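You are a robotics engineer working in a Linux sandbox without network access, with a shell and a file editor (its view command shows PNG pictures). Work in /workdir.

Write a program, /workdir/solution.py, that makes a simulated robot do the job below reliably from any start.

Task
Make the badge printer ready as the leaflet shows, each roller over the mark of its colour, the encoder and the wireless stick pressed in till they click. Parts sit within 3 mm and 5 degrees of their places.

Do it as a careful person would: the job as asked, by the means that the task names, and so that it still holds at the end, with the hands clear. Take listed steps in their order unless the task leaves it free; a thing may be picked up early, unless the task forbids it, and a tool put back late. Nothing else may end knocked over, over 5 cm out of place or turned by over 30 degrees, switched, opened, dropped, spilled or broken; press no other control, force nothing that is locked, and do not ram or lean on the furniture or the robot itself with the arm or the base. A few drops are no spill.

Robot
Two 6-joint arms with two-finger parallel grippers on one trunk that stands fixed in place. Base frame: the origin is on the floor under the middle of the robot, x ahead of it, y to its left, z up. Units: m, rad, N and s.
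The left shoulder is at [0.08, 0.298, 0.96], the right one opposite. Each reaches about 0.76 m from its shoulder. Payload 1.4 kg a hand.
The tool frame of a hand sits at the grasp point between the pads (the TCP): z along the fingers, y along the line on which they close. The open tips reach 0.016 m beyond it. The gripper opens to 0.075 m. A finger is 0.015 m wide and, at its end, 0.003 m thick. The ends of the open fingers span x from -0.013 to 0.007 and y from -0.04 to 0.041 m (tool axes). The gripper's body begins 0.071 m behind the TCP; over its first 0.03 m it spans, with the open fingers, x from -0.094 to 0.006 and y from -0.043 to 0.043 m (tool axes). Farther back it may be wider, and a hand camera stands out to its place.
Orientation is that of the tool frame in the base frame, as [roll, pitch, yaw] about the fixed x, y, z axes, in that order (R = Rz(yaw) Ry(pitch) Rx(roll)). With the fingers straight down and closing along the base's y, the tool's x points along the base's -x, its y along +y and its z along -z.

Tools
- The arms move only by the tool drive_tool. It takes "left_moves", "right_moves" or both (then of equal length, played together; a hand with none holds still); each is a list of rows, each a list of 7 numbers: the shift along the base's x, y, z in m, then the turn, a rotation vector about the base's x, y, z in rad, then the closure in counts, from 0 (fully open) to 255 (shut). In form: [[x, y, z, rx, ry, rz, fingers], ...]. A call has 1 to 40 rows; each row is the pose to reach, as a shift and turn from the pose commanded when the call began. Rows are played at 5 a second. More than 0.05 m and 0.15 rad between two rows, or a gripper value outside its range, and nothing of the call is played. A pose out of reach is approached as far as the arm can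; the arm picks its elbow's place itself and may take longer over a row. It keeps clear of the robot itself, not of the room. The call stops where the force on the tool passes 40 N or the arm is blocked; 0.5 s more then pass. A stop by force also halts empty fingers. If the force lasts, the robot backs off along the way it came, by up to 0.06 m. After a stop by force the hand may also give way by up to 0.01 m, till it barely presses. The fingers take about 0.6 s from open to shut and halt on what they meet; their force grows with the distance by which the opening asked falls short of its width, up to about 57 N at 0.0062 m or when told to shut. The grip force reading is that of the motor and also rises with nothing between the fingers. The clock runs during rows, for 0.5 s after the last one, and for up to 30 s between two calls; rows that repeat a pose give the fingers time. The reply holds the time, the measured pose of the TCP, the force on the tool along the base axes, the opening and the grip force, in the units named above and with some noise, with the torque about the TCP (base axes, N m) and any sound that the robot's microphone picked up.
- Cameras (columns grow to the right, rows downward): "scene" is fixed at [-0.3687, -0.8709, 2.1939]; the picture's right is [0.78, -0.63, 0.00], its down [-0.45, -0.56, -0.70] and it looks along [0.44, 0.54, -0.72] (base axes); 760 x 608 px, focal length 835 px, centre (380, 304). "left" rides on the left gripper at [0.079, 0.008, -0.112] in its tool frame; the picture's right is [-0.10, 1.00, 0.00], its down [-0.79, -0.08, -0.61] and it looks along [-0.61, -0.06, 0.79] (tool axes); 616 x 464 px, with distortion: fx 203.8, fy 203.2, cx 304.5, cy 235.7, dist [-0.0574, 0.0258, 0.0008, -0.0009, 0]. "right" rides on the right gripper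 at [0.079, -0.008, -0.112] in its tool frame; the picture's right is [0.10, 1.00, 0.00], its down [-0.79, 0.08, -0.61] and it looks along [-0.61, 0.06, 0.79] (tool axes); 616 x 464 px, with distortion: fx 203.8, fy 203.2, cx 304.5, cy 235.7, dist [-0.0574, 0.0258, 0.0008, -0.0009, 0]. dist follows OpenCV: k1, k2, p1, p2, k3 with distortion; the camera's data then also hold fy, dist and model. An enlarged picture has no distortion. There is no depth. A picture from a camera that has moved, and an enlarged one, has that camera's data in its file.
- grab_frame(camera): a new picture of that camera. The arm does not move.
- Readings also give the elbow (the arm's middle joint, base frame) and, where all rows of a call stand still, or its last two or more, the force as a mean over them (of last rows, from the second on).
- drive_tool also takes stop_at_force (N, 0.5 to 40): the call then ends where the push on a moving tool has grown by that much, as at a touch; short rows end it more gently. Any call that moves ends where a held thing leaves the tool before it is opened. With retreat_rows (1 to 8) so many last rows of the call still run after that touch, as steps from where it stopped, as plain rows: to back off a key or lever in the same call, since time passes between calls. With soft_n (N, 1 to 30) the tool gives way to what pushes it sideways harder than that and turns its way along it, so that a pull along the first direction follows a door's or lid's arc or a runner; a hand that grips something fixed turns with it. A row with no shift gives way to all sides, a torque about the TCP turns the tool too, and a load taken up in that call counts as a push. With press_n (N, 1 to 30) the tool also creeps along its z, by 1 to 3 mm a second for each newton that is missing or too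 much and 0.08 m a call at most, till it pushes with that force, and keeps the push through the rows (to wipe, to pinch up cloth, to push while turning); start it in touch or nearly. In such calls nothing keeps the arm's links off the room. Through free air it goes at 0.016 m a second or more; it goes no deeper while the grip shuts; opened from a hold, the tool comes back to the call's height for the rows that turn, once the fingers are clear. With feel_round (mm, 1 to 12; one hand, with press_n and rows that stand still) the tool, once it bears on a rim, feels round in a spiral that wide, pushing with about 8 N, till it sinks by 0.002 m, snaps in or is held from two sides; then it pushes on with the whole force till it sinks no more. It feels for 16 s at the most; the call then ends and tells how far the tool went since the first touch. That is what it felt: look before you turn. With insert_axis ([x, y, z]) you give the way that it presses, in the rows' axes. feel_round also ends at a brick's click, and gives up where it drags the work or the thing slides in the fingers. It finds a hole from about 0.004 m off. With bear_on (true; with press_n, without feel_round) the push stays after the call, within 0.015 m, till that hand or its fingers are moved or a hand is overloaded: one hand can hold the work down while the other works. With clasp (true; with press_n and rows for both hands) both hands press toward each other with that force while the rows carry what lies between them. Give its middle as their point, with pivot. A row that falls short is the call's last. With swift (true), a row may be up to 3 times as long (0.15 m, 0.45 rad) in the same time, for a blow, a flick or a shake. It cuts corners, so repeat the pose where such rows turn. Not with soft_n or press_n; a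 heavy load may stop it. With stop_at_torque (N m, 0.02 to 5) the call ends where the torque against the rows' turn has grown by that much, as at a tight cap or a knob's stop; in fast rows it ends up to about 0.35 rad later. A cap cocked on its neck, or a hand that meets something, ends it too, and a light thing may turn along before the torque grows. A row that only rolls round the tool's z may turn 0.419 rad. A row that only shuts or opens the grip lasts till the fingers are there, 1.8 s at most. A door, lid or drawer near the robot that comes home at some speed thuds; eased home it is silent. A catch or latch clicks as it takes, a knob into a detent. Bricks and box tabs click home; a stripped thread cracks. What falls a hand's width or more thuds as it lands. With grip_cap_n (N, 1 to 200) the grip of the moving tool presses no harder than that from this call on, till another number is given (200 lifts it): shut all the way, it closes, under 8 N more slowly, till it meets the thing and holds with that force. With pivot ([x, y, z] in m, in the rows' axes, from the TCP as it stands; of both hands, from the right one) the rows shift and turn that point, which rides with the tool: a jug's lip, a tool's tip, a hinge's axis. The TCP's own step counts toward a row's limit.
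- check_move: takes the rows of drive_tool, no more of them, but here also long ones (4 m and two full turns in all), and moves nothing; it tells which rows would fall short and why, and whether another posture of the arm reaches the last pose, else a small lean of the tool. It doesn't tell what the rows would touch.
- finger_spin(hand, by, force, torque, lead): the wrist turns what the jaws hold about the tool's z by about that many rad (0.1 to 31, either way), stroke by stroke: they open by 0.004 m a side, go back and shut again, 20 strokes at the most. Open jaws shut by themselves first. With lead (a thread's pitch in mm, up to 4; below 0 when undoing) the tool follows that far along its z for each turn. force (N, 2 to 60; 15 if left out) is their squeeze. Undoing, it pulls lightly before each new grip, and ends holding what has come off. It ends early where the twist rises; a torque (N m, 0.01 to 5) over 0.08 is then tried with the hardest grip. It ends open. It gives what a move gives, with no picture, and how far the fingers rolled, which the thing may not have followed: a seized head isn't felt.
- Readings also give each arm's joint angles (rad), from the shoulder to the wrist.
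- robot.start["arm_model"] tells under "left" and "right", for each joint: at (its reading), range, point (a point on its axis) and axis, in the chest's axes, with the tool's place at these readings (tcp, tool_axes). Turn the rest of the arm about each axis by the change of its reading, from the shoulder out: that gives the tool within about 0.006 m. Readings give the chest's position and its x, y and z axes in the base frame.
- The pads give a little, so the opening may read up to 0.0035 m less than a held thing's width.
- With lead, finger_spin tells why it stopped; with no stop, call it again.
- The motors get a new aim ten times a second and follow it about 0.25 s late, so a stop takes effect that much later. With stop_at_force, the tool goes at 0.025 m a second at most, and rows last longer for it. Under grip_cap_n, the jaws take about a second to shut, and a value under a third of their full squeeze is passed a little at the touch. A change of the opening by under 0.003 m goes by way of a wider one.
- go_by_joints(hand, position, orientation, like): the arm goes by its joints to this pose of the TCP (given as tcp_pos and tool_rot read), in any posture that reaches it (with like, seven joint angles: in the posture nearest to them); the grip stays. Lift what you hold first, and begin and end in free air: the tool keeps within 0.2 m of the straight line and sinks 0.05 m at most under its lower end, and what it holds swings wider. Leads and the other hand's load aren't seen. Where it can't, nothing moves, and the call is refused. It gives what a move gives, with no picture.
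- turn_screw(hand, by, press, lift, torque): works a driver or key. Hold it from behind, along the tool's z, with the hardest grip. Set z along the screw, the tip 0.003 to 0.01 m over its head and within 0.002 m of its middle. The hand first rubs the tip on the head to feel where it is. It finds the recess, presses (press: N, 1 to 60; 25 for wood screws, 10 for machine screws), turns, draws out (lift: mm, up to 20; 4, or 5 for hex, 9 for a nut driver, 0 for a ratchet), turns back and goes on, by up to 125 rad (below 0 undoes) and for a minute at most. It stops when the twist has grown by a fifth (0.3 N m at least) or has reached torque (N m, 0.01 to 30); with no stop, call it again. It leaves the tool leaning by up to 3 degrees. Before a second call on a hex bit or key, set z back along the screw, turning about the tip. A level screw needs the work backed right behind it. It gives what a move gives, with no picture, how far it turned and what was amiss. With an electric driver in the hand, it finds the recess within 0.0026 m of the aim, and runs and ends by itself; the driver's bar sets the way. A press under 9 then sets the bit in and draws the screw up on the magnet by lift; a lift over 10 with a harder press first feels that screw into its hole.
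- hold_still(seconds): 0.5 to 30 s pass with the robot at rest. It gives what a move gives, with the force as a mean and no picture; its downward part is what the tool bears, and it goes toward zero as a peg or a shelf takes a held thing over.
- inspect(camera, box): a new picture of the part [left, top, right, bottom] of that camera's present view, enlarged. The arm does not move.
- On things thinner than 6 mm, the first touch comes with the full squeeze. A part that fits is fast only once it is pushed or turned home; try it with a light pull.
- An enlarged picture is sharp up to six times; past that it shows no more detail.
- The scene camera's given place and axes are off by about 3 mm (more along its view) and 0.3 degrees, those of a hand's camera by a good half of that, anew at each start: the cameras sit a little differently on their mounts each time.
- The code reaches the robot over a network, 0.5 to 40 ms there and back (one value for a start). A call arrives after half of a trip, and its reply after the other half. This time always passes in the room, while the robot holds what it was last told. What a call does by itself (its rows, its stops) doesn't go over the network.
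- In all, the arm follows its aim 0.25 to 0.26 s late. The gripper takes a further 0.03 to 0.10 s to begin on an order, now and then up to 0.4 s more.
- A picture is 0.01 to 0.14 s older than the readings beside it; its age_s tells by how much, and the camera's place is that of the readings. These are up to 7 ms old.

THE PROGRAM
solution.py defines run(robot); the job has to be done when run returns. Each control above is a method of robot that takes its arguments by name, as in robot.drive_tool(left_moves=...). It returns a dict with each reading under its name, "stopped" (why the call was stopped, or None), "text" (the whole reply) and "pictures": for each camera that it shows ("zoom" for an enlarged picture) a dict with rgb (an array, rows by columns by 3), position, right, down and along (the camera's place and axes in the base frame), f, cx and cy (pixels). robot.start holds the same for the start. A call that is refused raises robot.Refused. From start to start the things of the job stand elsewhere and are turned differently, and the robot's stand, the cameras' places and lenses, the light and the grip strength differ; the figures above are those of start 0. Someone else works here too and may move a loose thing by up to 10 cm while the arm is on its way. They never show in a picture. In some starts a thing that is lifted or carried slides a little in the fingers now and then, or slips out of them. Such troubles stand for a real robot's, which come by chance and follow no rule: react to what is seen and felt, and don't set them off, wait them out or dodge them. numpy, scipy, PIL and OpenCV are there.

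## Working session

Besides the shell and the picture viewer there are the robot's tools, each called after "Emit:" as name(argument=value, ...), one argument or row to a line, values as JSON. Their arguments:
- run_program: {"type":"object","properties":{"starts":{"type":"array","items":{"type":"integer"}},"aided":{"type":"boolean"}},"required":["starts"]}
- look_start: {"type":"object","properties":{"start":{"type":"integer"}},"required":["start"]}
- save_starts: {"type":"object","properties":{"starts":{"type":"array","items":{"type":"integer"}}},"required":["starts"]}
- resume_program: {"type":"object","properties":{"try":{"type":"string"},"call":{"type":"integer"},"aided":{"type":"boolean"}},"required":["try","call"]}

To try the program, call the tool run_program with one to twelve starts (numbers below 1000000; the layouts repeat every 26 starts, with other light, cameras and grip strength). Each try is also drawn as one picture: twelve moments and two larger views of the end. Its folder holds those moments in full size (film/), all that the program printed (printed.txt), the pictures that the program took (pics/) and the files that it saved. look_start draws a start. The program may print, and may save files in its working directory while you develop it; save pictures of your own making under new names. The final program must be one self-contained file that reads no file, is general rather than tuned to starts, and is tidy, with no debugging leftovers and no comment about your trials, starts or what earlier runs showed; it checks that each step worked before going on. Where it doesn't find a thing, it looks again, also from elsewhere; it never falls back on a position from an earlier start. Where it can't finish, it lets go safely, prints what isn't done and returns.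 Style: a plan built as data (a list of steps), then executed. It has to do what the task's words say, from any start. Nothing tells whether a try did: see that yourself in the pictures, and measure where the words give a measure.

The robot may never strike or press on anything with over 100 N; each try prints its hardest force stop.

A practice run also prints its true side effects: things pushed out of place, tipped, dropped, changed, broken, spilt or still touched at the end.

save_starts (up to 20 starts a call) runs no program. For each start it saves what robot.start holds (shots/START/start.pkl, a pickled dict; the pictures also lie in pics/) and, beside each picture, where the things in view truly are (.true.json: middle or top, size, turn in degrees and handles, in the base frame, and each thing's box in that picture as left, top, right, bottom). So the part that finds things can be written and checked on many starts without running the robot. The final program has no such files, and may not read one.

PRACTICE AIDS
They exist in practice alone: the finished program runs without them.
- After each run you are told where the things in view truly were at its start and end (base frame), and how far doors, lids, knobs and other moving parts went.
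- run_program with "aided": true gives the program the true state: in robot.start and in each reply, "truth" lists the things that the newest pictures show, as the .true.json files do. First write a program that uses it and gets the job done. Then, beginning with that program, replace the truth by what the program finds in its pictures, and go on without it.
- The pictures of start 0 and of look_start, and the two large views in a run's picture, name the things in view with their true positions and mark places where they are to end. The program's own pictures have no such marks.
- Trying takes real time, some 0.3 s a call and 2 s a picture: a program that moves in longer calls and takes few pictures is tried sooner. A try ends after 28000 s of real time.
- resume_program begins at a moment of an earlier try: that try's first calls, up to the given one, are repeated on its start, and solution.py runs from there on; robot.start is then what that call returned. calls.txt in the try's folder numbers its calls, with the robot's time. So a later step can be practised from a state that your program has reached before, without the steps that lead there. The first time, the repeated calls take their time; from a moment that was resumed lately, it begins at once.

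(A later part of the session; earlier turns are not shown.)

```bash
cd /workdir/dev; ls; wc -l src/*; cat mk.sh
```

```text
aided.py
bundle.py
col.py
devlog.py
e1.py
e2.py
e3.py
e4.py
e5.py
ed.py
exp1.py
exp10.py
exp11.py
exp12.py
exp2.py
exp3.py
exp4.py
exp5.py
exp6.py
exp7.py
exp8.py
exp9.py
fake.py
fr.py
h_job_old.py
kin0.py
kin1.py
lay.py
layouts.json
layouts_bak.json
leaflets.json
lib.py
m1.png
m2.png
mk.sh
mkres.sh
models_p.py
models_q.py
mont.py
o1.txt
o2.txt
ov.png
ov.py
ov0.png
ov1.png
ov12.png
ov16.png
ov4.png
ov8.png
ov_012_start2.png
ov_015_start0.png
ov_015_start5.png
ov_015_start9.png
p1.py
p2.py
p3.py
p4.py
rv.py
rv2.py
sh11.png
sh15.png
sh19.png
sh7.png
sh8.png
sim.py
src
src_bak1
src_bak2
src_bak3
src_bak4
src_bak5
src_bak6
src_bak7
src_bak8
src_bak9
t1.py
t10.py
t11.py
t12.py
t13.py
t14.py
t15.py
t16.py
t17.py
t18.py
t19.py
t2.pkl
t2.py
t20.py
t21.py
t22.pkl
t22.py
t23.py
t24.py
t25.py
t26.py
t27.py
t28.py
t29.py
t3.pkl
t3.py
t30.py
t31.py
t32.py
t33.py
t34.py
t35.py
t36.py
t37.py
t38.py
t39.py
t4.py
t40.py
t41.py
t42.py
t43.py
t44.py
t45.py
t46.py
t47.py
t48.py
t49.py
t5.py
t50.py
t51.py
t52.py
t53.py
t54.py
t55.py
t56.py
t57.py
t58.py
t59.py
t6.py
t60.py
t61.py
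t62.py
t63.py
t64.py
t65.py
t66.py
t67.py
t68.py
t7.py
t70.py
t71.pkl
t71.py
t72.py
t73.py
t74.py
t75.py
t8.py
t9.py
top.py
tri.py
   261 src/a_geom.py
   119 src/b_arm.py
   216 src/c_vision.py
   210 src/d_things.py
   345 src/e_motion.py
   263 src/f_plan.py
   150 src/f_shove.py
   272 src/g_find.py
   420 src/h_job.py
  2256 total
#!/bin/bash
# usage: mk.sh extra.py...
cd /workdir/dev
python - "$@" <<'P'
import sys,glob,json
s=''.join(open(f).read() for f in sorted(glob.glob('src/*.py')))
for f in sys.argv[1:]:
    if f=='aided.py':
        L={int(k):{n:[*e['centre'][:2],e['yaw']] for n,e in v.items()} for k,v in json.load(open('layouts.json')).items()}
        L[4].update({'badge printer':[.58,.13,-90],'stick stand':L[4]['wireless stick']}); L[8]['badge printer']=[.53,.18,-90]
        s+='\nLAY='+repr(L)+'\n'
    s+='\n'+open(f).read()
open('../solution.py','w').write(s); compile(s,'s','exec')
P
```

```bash
cd /workdir/dev; cat src/h_job.py | head -c 29000
```

```text
# ---------------------------------------------------------------- doing the job

def grip_doubt(along, across, pitch, other):
    """The doubt about a part between the pads, in the tool's axes."""
    return np.diag(np.r_[np.array([along, across, along]) * MM, np.array([other, pitch, other]) * DEG] ** 2)


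JUST_GRIPPED, FIRM, SLID = grip_doubt(1.5, 0.8, 2, 1.2), grip_doubt(0.3, 0.2, 0.5, 0.3), grip_doubt(4, 0.8, 7, 1.2)
ASKEW = grip_doubt(7, 1.5, 12, 5)
HOVER, NUDGE, ENTRIES, TURNS = 0.006, 5.0, 12, 20
SPOTS = np.array(list(product(np.linspace(-4, 4, 21) * MM, repeat=2)))
IN_PLACE = limits(2.8, 2.8, 2.5, 3.5, 3.5)


def caught(misses, catch):
    """The chance that guides catch a part that seems to miss them by some shifts."""
    return 1 / (1 + np.sum((misses / catch) ** 4, -1))


def overlap(part, tool):
    """How far a tool has to rise for its fingertips to be well above a part."""
    return carry(part.pose, part.shape.corners)[:, 2].max() + 0.008 - carry(tool, fingers(0).corners)[:, 2].min()


def edge_on(hold):
    """Whether the pads meet a part's top and bottom, so that only the bare table is a plain enough ground to see it against."""
    return abs(hold[1, 2]) > 0.9


def half_turns(seat, pose):
    return HALF_TURN if np.trace((inv(seat) @ pose)[:2, :2]) < 0 else np.eye(4)


class Job(Bench):
    """Takes the parts to their seats, and makes up for what goes wrong on the way."""

    # -- looking

    def fit_held(self, arm, view, hold, doubt, method):
        to_part, view.pose = adjoint(inv(hold) @ frame(PAD)), arm.tool @ arm.mount
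        return method([view], arm.held.shape, arm.tool @ hold, to_part @ doubt @ to_part.T, self.scene(arm.held) + arm.body())

    def find_hold(self, arm, holds):
        """Finds out how a part has come to lie in the fingers, where that may be far from each of some ways."""
        view = arm.picture_of(np.concatenate([carry(arm.tool @ hold, arm.held.block.corners) for hold in holds]), 30)
        fit = max((self.fit_held(arm, view, hold, ASKEW, align_widely) for hold in holds), key=lambda fit: fit.merit)
        if fit.merit > 0.27:
            arm.hold = inv(arm.tool) @ fit.pose
            arm.correct(0)

    def observe_held(self, arm, view):
        """Measures how a part lies in the fingers; it counts as slid only if that fits clearly better."""
        fits = [self.fit_held(arm, view, arm.hold, doubt, align) for doubt in (arm.hold_doubt, SLID, ASKEW)]
        fit = fits[np.argmax([fit.quality - odds for fit, odds in zip(fits, (0, 0.08, 0.16))])]
        if fit.quality > 0.27:
            arm.hold, arm.hold_doubt = inv(arm.tool) @ fit.pose, FIRM
            arm.correct(0)
        return fit.quality > 0.27

    def look_at_held(self, arm):
        """Makes sure that a part is still in the hand; where it is too thin to be felt, by sight."""
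        seen = self.observe_held(arm, arm.picture_of(carry(arm.held.pose, arm.held.block.corners), 25))
        if arm.gap < 0.5 * arm.grip or (not seen and arm.grip < 4 * MM):
            raise Lost("it slipped out of the fingers")

    def look_at(self, arm, part):
        """Measures where a part is, at first together with its holder; gives the merit of that."""
        thing = self.holder_of(part) or part
        size = np.sqrt(np.diag(self.belief.doubt(arm, thing.pose, thing))[:3].max())
        view = arm.picture_of(np.r_[carry(part.pose, part.block.corners), carry(thing.pose, thing.block.corners)], 14 + 3000 * size)
        merit = self.observe(arm, view, thing)
        if merit and thing is not part:
            self.observe(arm, view, part, widely=False)
        if merit and part.handled and part.ring_signs is not None:
            self.look_at_ring(arm, view, part)
        return merit

    def look_at_ring(self, arm, view, part):
        """Tells by its ring whether a part has rolled over, which its outline hardly shows."""
        poses = part.pose @ frame(part.shape.middle) @ spin(0, np.arange(4) * np.pi / 2) @ frame(-part.shape.middle)
        view.pose = arm.tool @ arm.mount
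        signs = [ring_sign(view, pose, self.scene(part) + arm.body()) for pose in poses]
        part.ring_signs = 0.7 * np.minimum(part.ring_signs, 0) + signs
        rolls = np.argmax(part.ring_signs + (0.3, 0.1, 0, 0.1))
        if rolls:
            pose = shifted(poses[rolls], UP * (part.bottom(part.pose) - part.bottom(poses[rolls])))
            self.put(part, pose, level_doubt(3, 3, pose))
            self.observe(arm, view, part)
            part.fall()
            part.ring_signs = np.roll(part.ring_signs, -rolls)
            raise Trouble("it has rolled over")

    def look_for(self, arm, part, least):
        """Makes sure that a part is where it was, unless that is hidden; seen with too little merit, it is sought close by."""
        merit, thing, before = self.look_at(arm, part), self.holder_of(part) or part, part.pose
        if merit < least and self.in_sight(arm, thing):
            view = arm.picture(WHOLE)
            thing.merit = self.observe(arm, view, thing) + 0.1
            if thing.fell_at is not None or thing.pose[2, 3] < TABLE + 0.02:
                self.search([(arm, view)], thing, FAIR)
            change = offset(before, part.pose @ half_turns(before, part.pose))
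            if norm(change[:3]) > 0.015 or norm(change[3:]) > 0.15:
                raise Trouble("it has been moved")
            if not merit:
                raise Lost("it is not where it was")
            part.pose = before @ nudge(change)

    def look_after(self, arm, part, poses):
        """Finds a part near one of some poses on the table."""
        view = arm.picture_of(carry_each(poses, part.block.corners).reshape(-1, 3), 40)
        others = self.scene(part) + arm.body()
        fit = max((align_widely([view], part.shape, pose, self.belief.doubt(arm, pose) + level_doubt(13, 12, pose), others)
                   for pose in poses), key=lambda fit: fit.merit)
        level = fit.pose @ inv(part.stance())
        pose = flat(*level[:2, 3], TABLE, heading(level)) @ part.stance()
        self.put(part, pose, level_doubt(5, 5, pose))
        if self.observe(arm, view, part) < DOUBTFUL:
            raise Lost("it is not where it was left")

    def look_at_seat(self, arm, part):
        around = part.block.corners + np.sign(part.block.corners - part.block.middle) * (0.03, 0.03, 0)
        view = arm.picture_of(np.r_[carry(part.seat(), around), carry(part.pose, part.block.corners)], 6)
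        if arm.held and not edge_on(arm.hold):
            self.observe_held(arm, view)
        self.observe(arm, view, self.printer)
        if part.base is not self.printer:
            self.observe(arm, view, part.base, widely=False)
        return view

    def is_seated(self, arm, part):
        """Looks at a part that has been let go at its seat; where it is hidden or seems amiss, also from higher up."""
        flip, amiss = half_turns(part.seat(), part.pose), 0
        for rise in (0.04, 0.025, 0.025):
            arm.glide(shifted(arm.tool, UP * rise))
            self.put(part, part.seat() @ flip, level_doubt(0.4, 0.4), part.base)
            view = self.look_at_seat(arm, part)
            doubt, others = self.belief.doubt(arm, part.pose, part), self.scene(part) + arm.body()
            near, far = (align([view], part.shape, part.pose, doubt + more, others) for more in (0, spread(5, 6)))
            beside = np.any(np.abs(offset(part.seat() @ flip, far.pose)) > IN_PLACE)
            if beside and far.merit > max(near.merit + 0.07, 0.25) and not part.click:
                amiss += 1
                if amiss == 2:
                    self.put(part, far.pose, spread(1, 1), part.base)
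                    return False
            elif max(near.merit, far.merit) > 0.25:
                self.observe(arm, view, part, widely=False)
                return True
        return True

    # -- handling

    def hover(self, arm, part, tool, opening):
        """Goes to well above a pose of the tool in a part's axes, with the other arm out of the way."""
        for other in self.arms:
            if other is not arm:
                other.fold(self.blocks())
        arm.opening = opening
        arm.travel(shifted(part.pose @ tool, UP * (overlap(part, part.pose @ tool) + 0.035)), self.blocks())

    def approach(self, arm, part, tool):
        """Comes down, by sight, to a pose of the tool in a part's axes."""
        clear, pads, fine = overlap(part, part.pose @ tool), frame(PAD), np.diag(1 / limits(2, 1.2, 1.5, 2, 2))
        self.look_for(arm, part, SURE)
        arm.glide(shifted(part.pose @ tool, UP * clear))
        self.look_for(arm, part, DOUBTFUL)
        arm.settle(shifted(part.pose @ tool, UP * clear) @ pads, pads, fine / 2)
        part.handled = True
        arm.glide(part.pose @ tool)
        arm.settle(part.pose @ tool @ pads, pads, fine)

    def shove(self, part, shove, arm, tool):
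        self.hover(arm, part, frame(shove.start) @ tool, 0)
        self.observe(arm, arm.picture(WHOLE), self.printer)
        self.approach(arm, part, frame(shove.start) @ tool)
        start, way = part.pose, part.pose[:3, :3] @ shove.way
        load = 0.0 if shove.depth else DRAG
        part.shoves += 1
        with suppress(Trouble):
            if load:
                arm.drag(start @ tool, -0.5 * load * UP)
            arm.drag(shifted(start @ tool, way), FRICTION * (part.weight + load) * unit(way) - load * UP)
            arm.glide(shifted(arm.tool, start[:3, :3] @ shove.start))
        arm.travel(shifted(arm.tool, UP * 0.06), self.blocks(part))
        self.look_after(arm, part, start @ shove.poses[::3])
        part.skids += not shove.depth and (part.pose - start)[:3, 3] @ way < 0.4 * way @ way

    def pick(self, part, move):
        arm = move.arm
        self.hover(arm, part, move.met, move.gap)
        self.approach(arm, part, move.met)
        arm.set_fingers(0)
        if not move.held_width - 0.005 < arm.gap < move.met_width + 0.003:
            part.misses += 1
            raise Lost("the fingers missed it")
        arm.held, arm.grip = part, arm.gap
        arm.hold = arm.first_hold = inv(move.held)
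        arm.hold_doubt = JUST_GRIPPED
        for holder in self.holders:
            holder.load.pop(part, None)
        arm.glide(shifted(arm.tool, UP * LIFT))
        if move.met_width > move.held_width:
            self.find_hold(arm, [inv(move.held), inv(move.met)])

    def line_up(self, arm, part, gate):
        """Brings a part, by sight, to where a turn of the shoulder alone takes it down through a pose."""
        across = 0.4 * part.catch
        sizes = np.r_[across, across, 3 * MM, 1.7 * DEG, 1.7 * DEG, np.clip(across / norm(part.shape.high[:2]), 0.4 * DEG, 2 * DEG)]
        for left in range(4, -1, -1):
            self.look_at_seat(arm, part)
            dip = arm.motions(arm.hold)[:, 1]
            shear = np.eye(6) - np.outer(dip / dip[2] * (1, 1, 0, 1, 1, 1), np.eye(6)[2])
            goal, measure = gate() @ nudge(dip / dip[2] * HOVER), shear / sizes[:, None]
            if not left or norm(measure @ offset(part.pose, goal)) < 1.3:
                return dip
            arm.settle(goal, arm.hold, measure, 3)

    def lower(self, arm, part, goal, beyond):
        """Lowers a part in short steps until it is down or goes no further; tells the height that is left."""
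        urge, height = np.zeros(6), part.pose[2, 3] - goal[2, 3]
        while height > 0.0015:
            way, step = goal[:2, 3] - part.pose[:2, 3], min(height + beyond, 0.009)
            short = arm.follow(arm.line(arm.tool, shifted(arm.tool, np.r_[way, -step])), 0.004, urge=urge)
            before, height = height, part.pose[2, 3] - goal[2, 3]
            if before - height < 0.0012:
                break
            urge += 0.5 * short
        return height

    def press(self, arm, force):
        arm.follow(arm.line(arm.tool, shifted(arm.tool, -UP * 0.002)), 0.008, -UP * force)

    def push_home(self, arm, part, goal, beyond):
        """Takes a part down to a pose, with a push where it catches or has to click; tells whether it got there."""
        if part.click:
            for force in (part.click, 1.4 * part.click):
                self.press(arm, force)
                if "snap" in arm.heard or part.pose[2, 3] - goal[2, 3] > part.guide - 0.002:
                    break
            return "snap" in arm.heard
        height = self.lower(arm, part, goal, beyond)
        while height > 0.0025:
            self.press(arm, NUDGE)
            before, height = height, self.lower(arm, part, goal, beyond)
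            if before - height < 0.002:
                break
        self.look_at_seat(arm, part)
        return part.pose[2, 3] - goal[2, 3] < min(0.003, part.guide / 2)

    def insert(self, arm, part, station):
        """Tries to enter a part into its guides, each time where they are then likeliest to be."""
        attitude = frame(rotation=(inv(part.seat()) @ station.pose)[:3, :3])
        drop = station.drop * (not part.click)
        top = part.guide + abs(attitude[2, 0]) * part.shape.high[0]
        level, spot, odds = top, np.zeros(2), np.exp(-norm(SPOTS, axis=1) / 0.0007)

        def goal(height):
            return part.seat() @ frame((*spot, height)) @ attitude

        arm.heard = ""
        arm.travel(goal(level + 0.025) @ inv(arm.hold), self.blocks(part))
        self.look_at_seat(arm, part)
        for _ in range(ENTRIES):
            arm.glide(goal(level + HOVER) @ inv(arm.hold))
            dip = self.line_up(arm, part, lambda: goal(level))
            depth = part.pose[2, 3] - goal(level - 0.004)[2, 3]
            arm.follow(np.array([arm.joints, arm.joints - np.eye(6)[1] * depth / dip[2]]), 0.004)
            tried = carry(inv(part.seat()), part.pose[:3, 3])[:2]
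            if self.push_home(arm, part, goal(drop), 0.002 * (drop == 0)):
                return
            height = part.pose[2, 3] - part.seat()[2, 3]
            level = top if height > part.guide - 0.008 else height
            odds *= 1 - 0.6 * caught(SPOTS - tried, part.catch)
            spot = SPOTS[np.argmax(caught(SPOTS[:, None] - SPOTS, part.catch) @ odds)]
            arm.glide(shifted(arm.tool, UP * (level + HOVER + 0.004 - height)))
        part.bad_holds.append(arm.hold)
        raise Trouble("it does not go in")

    def release(self, arm, station):
        arm.held = None
        arm.set_fingers(station.gaps[0])
        if station.under[0]:
            arm.glide(arm.tool @ frame((0, 0, -0.022)))

    def seat(self, arm, part, station):
        self.insert(arm, part, station)
        self.release(arm, station)
        if not self.is_seated(arm, part):
            raise Trouble("it does not sit right")
        self.fitted[part] = part.place

    def set_down(self, arm, part, station):
        def resting(height):
            pose = station.tools[0] @ arm.hold
            return shifted(pose, UP * (TABLE + height - part.bottom(pose)))

        arm.travel(resting(0.025) @ inv(arm.hold), self.blocks(part))
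        self.observe(arm, arm.picture(WHOLE), self.printer)
        self.look_at_held(arm)
        arm.glide(resting(0.008) @ inv(arm.hold))
        self.lower(arm, part, resting(0), 0.003)
        self.release(arm, station)
        self.put(part, station.pose, level_doubt(4, 4, station.pose))
        arm.glide(shifted(arm.tool, UP * max(overlap(part, arm.tool) + 0.005, 0.04)))
        if not self.look_at(arm, part):
            raise Lost("it did not stay where it was put")

    def deliver(self, arm, wanted, to_seat):
        """Leaves a part at its seat, if asked to and the way it is held allows that, or else near a wanted pose."""
        part = arm.held
        self.look_at_held(arm)
        station = plan_release(arm, self.things(), self.ground, wanted, to_seat)
        if station is None:
            raise Stuck("there is no place to put it")
        (self.set_down if station.drop is None else self.seat)(arm, part, station)

    def put_aside(self, arm):
        self.deliver(arm, roomy_spot(arm, self.things(), self.ground), False)

    def expose(self, part):
        """Shoves a part that could not be taken when its turn comes, until that is easy; tells whether that is over."""
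        later, bound = self.scene_for(part), min(EASY + 0.5 + part.shoves / 2, HARD) if part.shoves else HARD
        if any(can_take(part, part.pose, Grasps.of(part, arms), self.arms, later, bound) for arms in ((), self.arms)):
            return True
        for lean in DRAG_LEANS:
            choice = plan_shove(part, self.arms, self.things(), self.ground, later, lean)
            if choice:
                self.shove(part, *choice)
                return False
        return True

    def advance(self, part):
        """Does the next thing that brings a part nearer to its seat; tells whether it is there."""
        if self.expose(part):
            move = plan_move(part, self.arms, self.things(), self.ground)
            if move is None:
                part.refusals += 1
                raise (Lost if part.refusals < 3 else Stuck)("no grasp reaches it")
            self.pick(part, move)
            self.deliver(move.arm, move.target.pose, move.target.drop is not None)
        return part in self.fitted

    def persist(self, part, action):
        """Repeats an action on a part until it is done, and puts things right in between."""
        for _ in range(TURNS):
            holding = [arm for arm in self.arms if arm.held]
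            try:
                if holding:
                    self.put_aside(holding[0])
                elif part.pose is None:
                    self.survey()
                elif action(part):
                    return
            except Trouble as trouble:
                print(f"{part.name}: {trouble}")
                if isinstance(trouble, Lost):
                    self.lose(part)
        raise Stuck("too many attempts have failed")

    def lose(self, part):
        """Frees the fingers and gives up the place of a part; at first its holder's too, which may have been moved."""
        for arm in self.arms:
            arm.held = None
            if arm.opening == 0 and arm.gap > 1 * MM:
                arm.set_fingers(min(arm.gap + 0.01, FULL_GAP))
        holder = self.holder_of(part)
        if holder and part.misses > 1:
            del holder.load[part]
        if part.handled and not self.holder_of(part):
            part.fall()
        self.forget(self.holder_of(part) or part)

    # -- the steps of the plan

    def gather(self):
        for part in self.parts.values():
            self.persist(part, self.expose)

    def fit(self, name):
        self.persist(self.parts[name], self.advance)

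    def withdraw(self):
        """Lets go of what is still held, on the table, and takes both hands away."""
        for arm in self.arms:
            with suppress(Trouble, Stuck):
                if arm.held:
                    self.put_aside(arm)
            with suppress(Trouble):
                arm.fold(self.blocks())


PLAN = [
    ("find the printer and its parts", Job.survey),
    ("bring within reach what the finished printer would shut off", Job.gather),
    ("lay the red feed roller over the red mark", Job.fit, "feed roller"),
    ("lay the blue cleaning roller over the blue mark", Job.fit, "cleaning roller"),
    ("press the encoder in till it clicks", Job.fit, "encoder"),
    ("put the ribbon cassette in", Job.fit, "ribbon cassette"),
    ("put the hood on", Job.fit, "hood"),
    ("stand the hopper in its place", Job.fit, "hopper"),
    ("put the blank cards into the hopper", Job.fit, "card stack"),
    ("lay the weight on the cards", Job.fit, "card weight"),
    ("put the lid on the hopper", Job.fit, "hopper lid"),
    ("stand the catcher in its place", Job.fit, "catcher"),
    ("press the wireless stick in till it clicks", Job.fit, "wireless stick"),
]


def run(robot):
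    job = Job(robot)
    for done, (_, action, *arguments) in enumerate(PLAN):
        try:
            action(job, *arguments)
        except (Trouble, Stuck) as trouble:
            print(f"Stopped: {trouble}. Not done: " + "; ".join(words for words, *_ in PLAN[done:]))
            break
    else:
        print("The printer is ready.")
    job.withdraw()
```

```bash
cd /workdir/dev; cat src/g_find.py; cat src/f_shove.py
```

```text
# ---------------------------------------------------------------- finding things

CELL = 1.5 * MM
# Circles just inside, on and just outside the encoder's ring, for some places that its middle may have.
RINGS = np.array([[(x, y, 20) + radius * spin(2, np.arange(24) * np.pi / 12)[:, :3, 0] for radius in (3.4, 5.4, 7.4)]
                  for x, y in product(np.linspace(-3, 3, 13), repeat=2)]) * MM


def rectangles(view, height, half, paints, covered, near=None, count=3):
    """The likeliest poses of a level rectangle of some paints at some height, outside some shapes and perhaps near a place."""
    colours = cv2.GaussianBlur(view.soft, (0, 0), 0.9)
    tints = tint(colours) - view.grey
    like = np.max([likeness(tints, PAINT_NAMES.index(paint), 0.55) for paint in paints], 0).astype(np.float32)
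    for shape, pose in covered:
        pixels, depth = view.project(carry(pose, shape.corners))
        if np.sum(depth > 0.03) > 2:
            cv2.fillConvexPoly(like, cv2.convexHull(pixels[depth > 0.03].astype(np.int32)), 0)
    like[[0, -1]] = like[:, [0, -1]] = 0
    layers = np.dstack([np.log(colours + 6), like])
    eye, along = view.pose[:3, 3], view.rays(view.size[None] / 2)[0]
    middle, cells = (eye + along * (eye[2] - height) / max(-along[2], 0.6), 440) if near is None else (near, 190)
    lens = np.array([[view.f, 0, view.centre[0]], [0, view.f, view.centre[1]], [0, 0, 1]])
    grid = np.array([[CELL, 0, -CELL * cells / 2], [0, CELL, -CELL * cells / 2], [0, 0, 0], [0, 0, 1]])
    sides = np.round(np.array(half) / CELL).astype(int)
    slack, found = 3 + 2 * (sides.max() > 22), []
    for yaw in np.linspace(0, np.pi / 2, 9 + sides.max() // 5, endpoint=False):
        plane = flat(*middle[:2], height, yaw) @ grid
        top = cv2.warpPerspective(layers, lens @ (inv(view.pose) @ plane)[:3], (cells, cells),
                                  flags=cv2.INTER_LINEAR | cv2.WARP_INVERSE_MAP, borderMode=cv2.BORDER_REPLICATE)
        across, down = (cv2.transform(cv2.Sobel(top, -1, *order) ** 2, np.array([[1.0, 1, 1, 0]])) for order in ((1, 0), (0, 1)))
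        upright = cv2.dilate(across / (across + 8 * down + 0.12), np.ones((1, slack)))
        level = cv2.dilate(down / (down + 8 * across + 0.12), np.ones((slack, 1)))
        for quarter, (a, b) in enumerate((sides, sides[::-1])):
            walls, floors = cv2.blur(upright, (1, 2 * b - 1)) + 0.1, cv2.blur(level, (2 * a - 1, 1)) + 0.1
            score = np.roll(walls, a, 1) * np.roll(walls, -a, 1) * np.roll(floors, b, 0) * np.roll(floors, -b, 0)
            score = np.sqrt(score) * cv2.blur(top[..., 3], (2 * a - 1, 2 * b - 1)) ** 2
            for _ in range(count):
                _, best, _, (u, v) = cv2.minMaxLoc(score)
                cv2.circle(score, (u, v), int(min(a, b)), 0, -1)
                found.append((best, flat(*(plane @ (u, v, 1))[:3], yaw + quarter * np.pi / 2)))
    chosen = []
    for score, pose in sorted(found, key=lambda option: -option[0]):
        steps = [offset(other, pose) for _, other in chosen]
        if score > 0.08 and all(norm(step[:2]) > min(half) or abs(np.sin(step[5])) > 0.5 for step in steps):
            chosen.append((score, pose))
            if len(chosen) == count:
                break
    return chosen


def guesses(view, shape, faces, floor, covered, near):
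    """Poses at which a shape may rest at some height in a view, each with its promise from 0 to 1."""
    lopsided = any(norm(centre[:2]) > MM for centre, *_ in faces)
    for centre, half, paints, stance in faces:
        bottom = carry(stance, shape.corners)[:, 2].min()
        for score, pose in rectangles(view, floor - bottom + centre[2], half, paints, covered, near):
            for flip in (np.eye(4), HALF_TURN)[:1 + lopsided]:
                yield min(score / 0.55, 1) ** 0.4, pose @ flip @ frame(-centre) @ stance


def ring_sign(view, pose, others):
    """How much a view speaks for or against the ring being on top of the encoder at a pose; nil where that is hidden."""
    points = carry(pose, RINGS)
    rays = points[len(points) // 2, 1] - view.pose[:3, 3]
    bare = cast(others, view.pose[:3, 3], unit(rays))[0] > norm(rays, axis=1)
    if unit(rays).mean(0) @ pose[:3, 2] > -0.3 or np.mean(bare & view.holds(view.project(rays + view.pose[:3, 3])[0], 3)) < 0.75:
        return 0
    inner, ring, outer = view.sample(view.project(points)[0]).sum(-1).swapaxes(0, 1)
    return 3 if np.median(1 - ring / (np.minimum(inner, outer) + 1), 1).max() > 0.08 else -1


def limits(across, along, height, tilt, yaw):
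    return np.array([across * MM, along * MM, height * MM, tilt * DEG, tilt * DEG, yaw * DEG])


def level_doubt(mm, degrees, pose=np.eye(4)):
    """The doubt about something that stands on the table, in the axes of its pose."""
    axes = adjoint(frame(rotation=pose[:3, :3]))
    return axes.T @ np.diag(limits(mm, mm, 0.3, 0.1, degrees) ** 2) @ axes


def clash(thing, pose, other):
    """Whether a thing at some pose would be where another is."""
    relative = inv(other.pose) @ pose
    return any(first.bulk.gap(carry(step, second.core)).min() < -0.004
               for first, second, step in ((other, thing, relative), (thing, other, inv(relative))))


DOUBTFUL, FAIR, SURE = 0.33, 0.45, 0.55
SURPRISE, VAGUE = spread(3.5, 0.6), 12 * MM
# What a part may rest on near where it fell: the height, the doubt that this adds, and the odds.
FLOORS = [(TABLE, 0, 1.0), (TABLE + 0.01, spread(8, 12), 0.8), (TABLE + (DECK + 5) * MM, spread(8, 12), 0.8)]
# The things that are easiest to tell come first, and are then kept out of the search for the others.
SEARCH_ORDER = ["roller rest", "ribbon cassette", "hood", "stick stand", "card weight", "encoder", "feed roller",
                "cleaning roller", "wireless stick", "hopper lid", "hopper", "card stack", "catcher"]
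# Rounds of looking: for the left and the right hand x, y, z, then the angles of hand_rotation in degrees.
# The first two cover the table, the third shows what lies behind the printer.
LOOKOUTS = [
    [(0.49, 0.42, 1.05, 0, 35), (0.49, -0.14, 1.05, 0, 35)],
    [(0.36, 0.42, 1.02, 0, 14), (0.36, -0.14, 1.02, 0, 14)],
    [(0.6, 0.32, 0.99, 0, 28, 90), (0.59, -0.18, 0.99, 0, 30, -90)],
    [(0.52, 0.22, 1.0, -10, 26), (0.48, -0.36, 1.0, -10, 26)],
    [(0.47, 0.56, 1.0, 15, 26), (0.47, -0.02, 1.0, 15, 26)],
    [(0.36, 0.26, 0.98, 0, 14), (0.34, -0.34, 0.98, 0, 14)],
    [(0.33, 0.56, 0.98, 15, 14), (0.33, 0.0, 0.98, 15, 14)],
]
WHOLE, HALVES = [108, 10, 508, 310], ([50, 30, 350, 255], [266, 30, 566, 255])


class Bench:
    """The arms, the things on the table, and all that has to do with seeing them."""

    def __init__(self, robot):
        self.belief = Belief()
        self.arms = [Arm(robot, name, self.belief) for name in SIDES]
        self.printer, self.leaflet = make_printer(), make_leaflet()
        self.parts = {part.name: part for part in make_parts(self.printer)}
        self.holders = make_holders(self.parts)
        self.stock = [self.printer, self.leaflet, *self.holders, *self.parts.values()]
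        self.fitted, self.ground = self.printer.load, np.zeros((0, 2))

    def things(self, but=None):
        return [thing for thing in self.stock if thing.pose is not None and thing is not but]

    def scene(self, *but):
        return [(thing.shape, thing.pose) for thing in self.things() if thing not in but]

    def scene_for(self, part):
        """The other things as they will stand when it is a part's turn."""
        poses = {thing: thing.pose for thing in self.things()}
        for earlier in takewhile(lambda other: other is not part, self.parts.values()):
            poses[earlier] = poses[earlier.base] @ earlier.place
        return [(thing.shape, pose) for thing, pose in poses.items() if thing is not part]

    def blocks(self, but=None):
        return [(thing.shape if thing is self.leaflet else thing.block, thing.pose) for thing in self.things(but)]

    def holder_of(self, part):
        return next((holder for holder in self.holders if part in holder.load), None)

    def loose(self):
        """The things that stand on the table by themselves, in the order of the search."""
        return sorted((thing for thing in self.stock[2:] if thing not in self.fitted and not self.holder_of(thing)),
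                      key=lambda thing: SEARCH_ORDER.index(thing.name))

    def put(self, thing, pose, doubt, carrier=None):
        thing.pose = pose
        self.belief.renew(thing, doubt)
        if carrier:
            self.belief.tie(thing, carrier)

    def forget(self, thing):
        for each in (thing, *thing.load):
            each.pose, each.merit = None, 0.0

    def observe(self, arm, view, thing, widely=True):
        """Takes in what a picture from an arm's present pose tells about a thing; gives the merit of that."""
        view.pose = arm.tool @ arm.mount
        shape, others = thing.loaded()[0], self.scene(thing, *thing.load) + arm.body()
        doubt = self.belief.doubt(arm, thing.pose, thing)
        vague = np.diag(doubt)[:3].max() > VAGUE ** 2
        fit = (align_widely if vague else align)([view], shape, thing.pose, doubt, others)
        if vague and fit.merit < FAIR:
            return 0.0
        if widely and 0 < fit.quality < 0.55:
            to_thing = adjoint(inv(thing.pose) @ arm.tool)
            wider = align([view], shape, thing.pose, doubt + to_thing @ SURPRISE @ to_thing.T, others)
            if wider.quality > max(fit.quality + 0.1, 0.35) and wider.count > 6:
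                self.belief.fade(arm, 1.0, np.pad(SURPRISE, (0, 6)))
                fit = wider
        if fit.quality < 0.3 or fit.count < 6:
            return 0.0
        self.belief.learn(arm, thing, fit)
        return fit.merit

    def in_sight(self, arm, thing):
        """Whether the other things and the hand leave half of a thing open to an arm's camera."""
        eye = (arm.tool @ arm.mount)[:3, 3]
        rays = carry(thing.pose, thing.core) - eye
        return np.mean(cast(self.scene(thing, *thing.load) + arm.body(), eye, unit(rays))[0] > norm(rays, axis=1)) > 0.5

    def sightings(self, arm, view, thing):
        """The places in a view where a thing may be, each as merit, guess, its doubt, fit, and the things in the way."""
        view.pose = arm.tool @ arm.mount
        shape, faces = thing.loaded()
        sure = [(other.shape, other.pose) for other in self.things(thing)
                if (self.holder_of(other) or other).merit >= SURE and other not in thing.load]
        areas = [(*FLOORS[0], sure, None)] + [(*floor, [], thing.fell_at) for floor in FLOORS if thing.fell_at is not None]
        for floor, looseness, odds, covered, near in areas:
            for promise, guess in guesses(view, shape, faces, floor, covered + arm.body()[:1], near):
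                ray, rough = unit(carry(inv(guess), view.pose[:3, 3])), np.zeros((6, 6))
                rough[:3, :3] = (np.eye(3) - np.outer(ray, ray)) / (4 * MM) ** 2
                rough[3:, 3:] = np.outer(guess[2, :3], guess[2, :3]) / (4 * DEG) ** 2
                unseen = level_doubt(40, 30, guess) + looseness
                fit = align([view], shape, guess, inv(inv(self.belief.doubt(arm, guess) + unseen) + rough), sure + arm.body())
                rivals = [other for other in [self.printer] + (self.loose() if floor == TABLE else [])
                          if other is not thing and other.pose is not None and clash(thing, fit.pose, other)]
                yield odds * promise * fit.merit, guess, unseen, fit, rivals

    def search(self, views, thing, least):
        """Takes the best sighting of a thing, if that is better than the last and than any other at its place."""
        options = [(*sighting, arm, view) for arm, view in views for sighting in self.sightings(arm, view, thing)]
        for merit, guess, unseen, fit, rivals, arm, view in sorted(options, key=lambda option: -option[0]):
            if merit > max([least, thing.merit] + [other.merit + (other is self.printer) for other in rivals]):
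                for other in rivals:
                    self.forget(other)
                self.put(thing, guess, unseen)
                self.belief.learn(arm, thing, fit)
                for part, place in thing.load.items():
                    self.put(part, thing.pose @ place, level_doubt(1, 1), thing)
                thing.merit = max([merit] + [self.observe(*other, thing) for other in views if other[1] is not view])
                return

    def search_leaflet(self, views):
        """Tries the leaflet at places behind the printer."""
        for arm, view in views:
            view.pose = arm.tool @ arm.mount
        others = self.scene(self.leaflet) + [piece for arm in self.arms for piece in arm.body()]
        fit = max((align([view for _, view in views], self.leaflet.shape, self.printer.pose @ flat(x, y, 0, yaw * DEG),
                         level_doubt(20, 4) + spread(1, 0.3), others)
                   for x, y, yaw in product((0.19, 0.24, 0.29), (-0.1, -0.05, 0, 0.05, 0.1), (-7, 7))),
                  key=lambda fit: fit.quality * fit.count)
        merit = fit.quality * fit.count / (fit.count + 15)
        if merit > self.leaflet.merit:
            self.put(self.leaflet, fit.pose, level_doubt(1, 0.1), self.printer)
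            self.leaflet.merit = merit

    def study(self, views):
        """Looks in pictures from the arms' present poses for what is known, and then for all that is not sure."""
        for thing in [self.printer] + self.loose():
            if thing.pose is not None:
                thing.merit = max(thing.merit, *[self.observe(arm, view, thing) for arm, view in views])
        if self.printer.merit < SURE:
            self.search(views, self.printer, FAIR)
        if self.printer.pose is None:
            return
        self.printer.merit = 1.0
        if self.leaflet.merit < FAIR:
            self.search_leaflet(views)
        for least in (SURE, DOUBTFUL):
            for thing in self.loose():
                if thing.merit < SURE:
                    self.search(views, thing, least)

    def look_round(self, lookouts):
        goals = {arm: frame(row[:3], hand_rotation(*np.radians(row[3:]))) for arm, row in zip(self.arms, lookouts)}
        for arm in sorted(self.arms, key=lambda arm: arm.side * (arm.tool[1, 3] - goals[arm][1, 3])):
            if arm.grey is None:
                arm.go_to(goals[arm])
                arm.grey = arm.picture(WHOLE).grey
                arm.find_fingers()
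                arm.set_fingers(0)
            else:
                arm.opening = 0
                arm.travel(goals[arm], self.blocks())
        self.study([(arm, arm.picture(half)) for arm in self.arms for half in HALVES])

    def survey(self):
        """Looks from one place after another until all that is needed has been found."""
        for thing in self.loose():
            thing.merit = min(thing.merit, FAIR)
        for count, lookouts in enumerate(LOOKOUTS + LOOKOUTS[:2]):
            self.look_round(lookouts)
            needed = [self.printer] + [thing for thing in self.loose() if thing.load or thing not in self.holders]
            if count and all(thing.merit >= FAIR for thing in needed):
                break
        missing = [thing.name for thing in needed if thing.pose is None]
        if missing:
            raise Stuck("not found: " + ", ".join(missing))
        self.ground = np.concatenate([self.ground] + [carry(thing.pose, thing.block.corners)[:, :2] for thing in self.things()])


# ---------------------------------------------------------------- shoving what no grasp reaches

STAND_OFF, INSET, FRICTION, DRAG = 0.008, 0.005, 0.35, 4.0
EASY, HARD, FAR = 3.5, 12.0, 0.67
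# Up to the first lean the pads touch a part's top; beyond it the smooth backs of the fingers do, which often skid.
DRAG_LEANS = np.radians([44.5, 71])
FINGER_EDGES = np.array([(np.interp(z, FINGER[:, 0], FINGER[:, k]), side * np.interp(z, FINGER[:, 0], FINGER[:, 4]), z)
                         for z in range(-30, 17, 2) for k in (1, 2) for side in (1, -1)]) * MM
LEANINGS = np.array([hand_rotation(*np.radians(angles))
                     for angles in product(range(-45, 46, 15), range(0, 71, 2), (-113, -95, -65, -30, 0, 30, 65, 95, 113))])


def can_take(part, pose, grasps, arms, obstacles, bound):
    """Whether a part can be taken at a pose for less than some cost."""
    for arm in arms:
        station = Station(arm, part, grasps, pose, obstacles, True)
        costs = grasps.costs + station.costs
        order = np.argsort(costs)[:np.sum(costs < bound)]
        for chosen in np.split(order, (20, 200)):
            station.examine(chosen)
            if np.any(grasps.costs[chosen] + station.costs[chosen] < bound):
                return True
    return False


def footprint(part):
    """The half widths of a part as it lies."""
    return carry(part.stance(), part.shape.corners).max(0) * (1, 1, 0)


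class Shove:
    """A straight stroke of the shut fingers, whose tips press on a part's top or reach down its side.

    It is given in level axes and kept in the part's own."""

    def __init__(self, part, point, way, depth=0.0, risk=0.0):
        stance, start = part.stance(), -unit(way) * STAND_OFF if depth else UP * 0.003
        poses, lever = [np.eye(4)], point * (1, 1, 0)
        hindrance = norm(footprint(part)) * (1 if depth else 1 + 0.12 * DRAG / part.weight)
        for _ in range(6):
            step = way @ poses[-1][:3, :3] / 6
            twist = np.cross(lever, step) / (lever @ lever + hindrance ** 2)
            poses.append(poses[-1] @ nudge(np.r_[step - np.cross(twist, lever), twist]))
        self.point, self.way, self.start = carry(inv(stance), point), way @ stance[:3, :3], start @ stance[:3, :3]
        self.poses, self.depth, self.risk = inv(stance) @ poses @ stance, depth, risk

    @classmethod
    def of(cls, part):
        """Drags that do not tip a part, and pushes where its sides are high enough."""
        def height(point):
            return max(1 - cast([(part.shape, part.stance())], point + UP, -UP[None])[0][0], 0)

        half, axes, found = footprint(part), np.eye(3), []
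        points = [axes[half.argmax()] * share * half.max() for share in (0, 0.45, -0.45)]
        points += [(half - INSET) * (x, y, 0) for x in (1, -1) for y in (1, -1)]
        for point, way in product(points, spin(2, np.arange(12) * np.pi / 6)[:, :3, 0]):
            bearing = point * DRAG / (DRAG + part.weight) + 1.6 * FRICTION * height(point) * way
            if height(point) and np.all(np.abs(bearing)[:2] < half[:2]):
                risk = 0.002 / np.min((half - np.abs(point))[:2])
                found += [cls(part, point + UP * height(point), length * way, 0.0, risk) for length in (0.03, 0.07)]
        for axis, side, share in product((0, 1), (1, -1), (0, 0.7, -0.7)):
            point = axes[axis] * side * half[axis] + axes[1 - axis] * share * half[1 - axis]
            top = height(point * 0.98)
            if top > 0.015:
                found.append(cls(part, point + UP * 0.008, -side * axes[axis] * min(1.5 * half.max(), 0.04), top - 0.008))
        return found

    def best_tool(self, part, pose, arms, obstacles, lean):
        """The cost, the arm and the pose of its tool, in the part's axes, that suit the stroke best."""
        at, before, way = carry(pose, self.point), pose[:3, :3] @ self.start, pose[:3, :3] @ self.way
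        leanings, options = LEANINGS if self.depth else LEANINGS[-LEANINGS[:, 2, 2] > np.cos(lean)], []
        for arm in arms:
            outward = at - arm.shoulder[:3, 3]
            tools = np.tile(np.eye(4), (len(leanings), 1, 1))
            tools[:, :3, :3] = turn(UP * np.arctan2(outward[1], outward[0])) @ leanings
            points = carry_each(tools, FINGER_EDGES)
            lowest = points[..., 2].min(1)
            heights = points[..., 2] - lowest[:, None]
            lead = np.where(heights < self.depth, points @ unit(way), -1) if self.depth else -heights
            touching = lead > lead.max(1)[:, None] - MM
            tools[:, :3, 3] = at - np.c_[np.sum(points * touching[..., None], 1)[:, :2] / touching.sum(1)[:, None], lowest]
            costs = np.maximum(*(awkwardness(arm, frame(shift) @ tools, LIFT) for shift in (before, way)))
            level = heights[:, FINGER_EDGES[:, 2] < -0.009].min(1) < 0.006
            costs[tools[:, :3, 2] @ unit(way) < -0.3 if self.depth else level] = np.inf
            shares = np.ones(len(tools))
            for shift, own in ((before, [(part.shape, pose)]), (way, []), (way / 2, []), (0 * way, [])):
                fair = np.isfinite(costs) & (shares > 0.1)
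                if fair.any():
                    joints = arm.joints_for(frame(shift) @ tools[fair])
                    shares[fair] = np.minimum(shares[fair], arm.room(joints, 0, obstacles + own))
            costs = np.where(shares > 0.1, costs + 10 * (1 - shares) ** 2, np.inf)
            options.append((costs.min(), arm, inv(pose) @ tools[costs.argmin()]))
        return min(options, key=lambda option: option[0])


def plan_shove(part, arms, things, ground, later, lean):
    """The first of the fewest and surest shoves that leave a part easy to take among the obstacles of a later time."""
    def strokes(poses, goals):
        turns = np.arcsin(np.minimum(np.abs((poses[:, :3, :3] @ stance[0, :3]) @ (goals[:, :3, :3] @ stance[1, :3]).T), 1))
        return np.hypot(norm(poses[:, None, :3, 3] - goals[:, :3, 3], axis=-1) / 0.04, turns / 0.25).min(1)

    def easy(pose):
        return can_take(part, pose, grasps, arms, later, EASY)

    if np.abs(part.pose[2, :3]).max() < 0.99 or part.bottom(part.pose) > TABLE + 0.004:
        return None
    stance, grasps, shoves = part.stance(), Grasps.of(part), Shove.of(part)
    spots = free_spots(part, things, ground, [stance])
    spots = spots[spots[:, :3, :3] @ stance[0, :3] @ part.pose[:3, :3] @ stance[0, :3] > -0.01]
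    goals = np.array(list(islice(filter(easy, spots[np.argsort(strokes(spots, part.pose[None]))[:800]]), 25)))
    if not len(goals) or not shoves:
        return None
    obstacles = [(thing.shape, thing.pose) for thing in things if thing is not part]
    paths, queue, steps, seen = np.array([shove.poses for shove in shoves]), [], [], set()

    def enqueue(rank, *step):
        heappush(queue, (rank, len(steps)))
        steps.append(step)

    def branch(pose, cost, first):
        ends = pose @ paths[:, -1]
        shares = freedom(part, (pose @ paths).reshape(-1, 4, 4), things, ground, 0.4).reshape(len(paths), -1)
        free = shares[:, 2:].min(1) >= max(shares[0, 0] - 0.1, -0.5)
        beyond = np.clip(distances(ends, arms) - FAR, 0, None) / 0.03
        for k, rest in zip(np.flatnonzero(free), strokes(ends[free], goals)):
            spent = cost + 1 + beyond[k] + shoves[k].risk + (0 if shoves[k].depth else 0.5 * part.skids)
            enqueue(spent + 2 * rest, spent, pose, shoves[k], first, False)

    branch(part.pose, 0, None)
    for _ in range(4000):
        if not queue:
            break
        rank, number = heappop(queue)
        cost, pose, shove, first, tried = steps[number]
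        end = pose @ shove.poses[-1]
        cell = tuple(np.round(np.r_[end[:2, 3] / 0.015, heading(end @ inv(stance)) / 0.12]))
        if cell in seen:
            continue
        if not tried:
            effort, arm, tool = shove.best_tool(part, pose, arms, obstacles, lean)
            if np.isfinite(effort):
                enqueue(rank + effort / 4, cost + effort / 4, pose, shove, first or (shove, arm, tool), True)
        elif easy(end):
            return first
        else:
            seen.add(cell)
            branch(end, cost, first)
    return None
```

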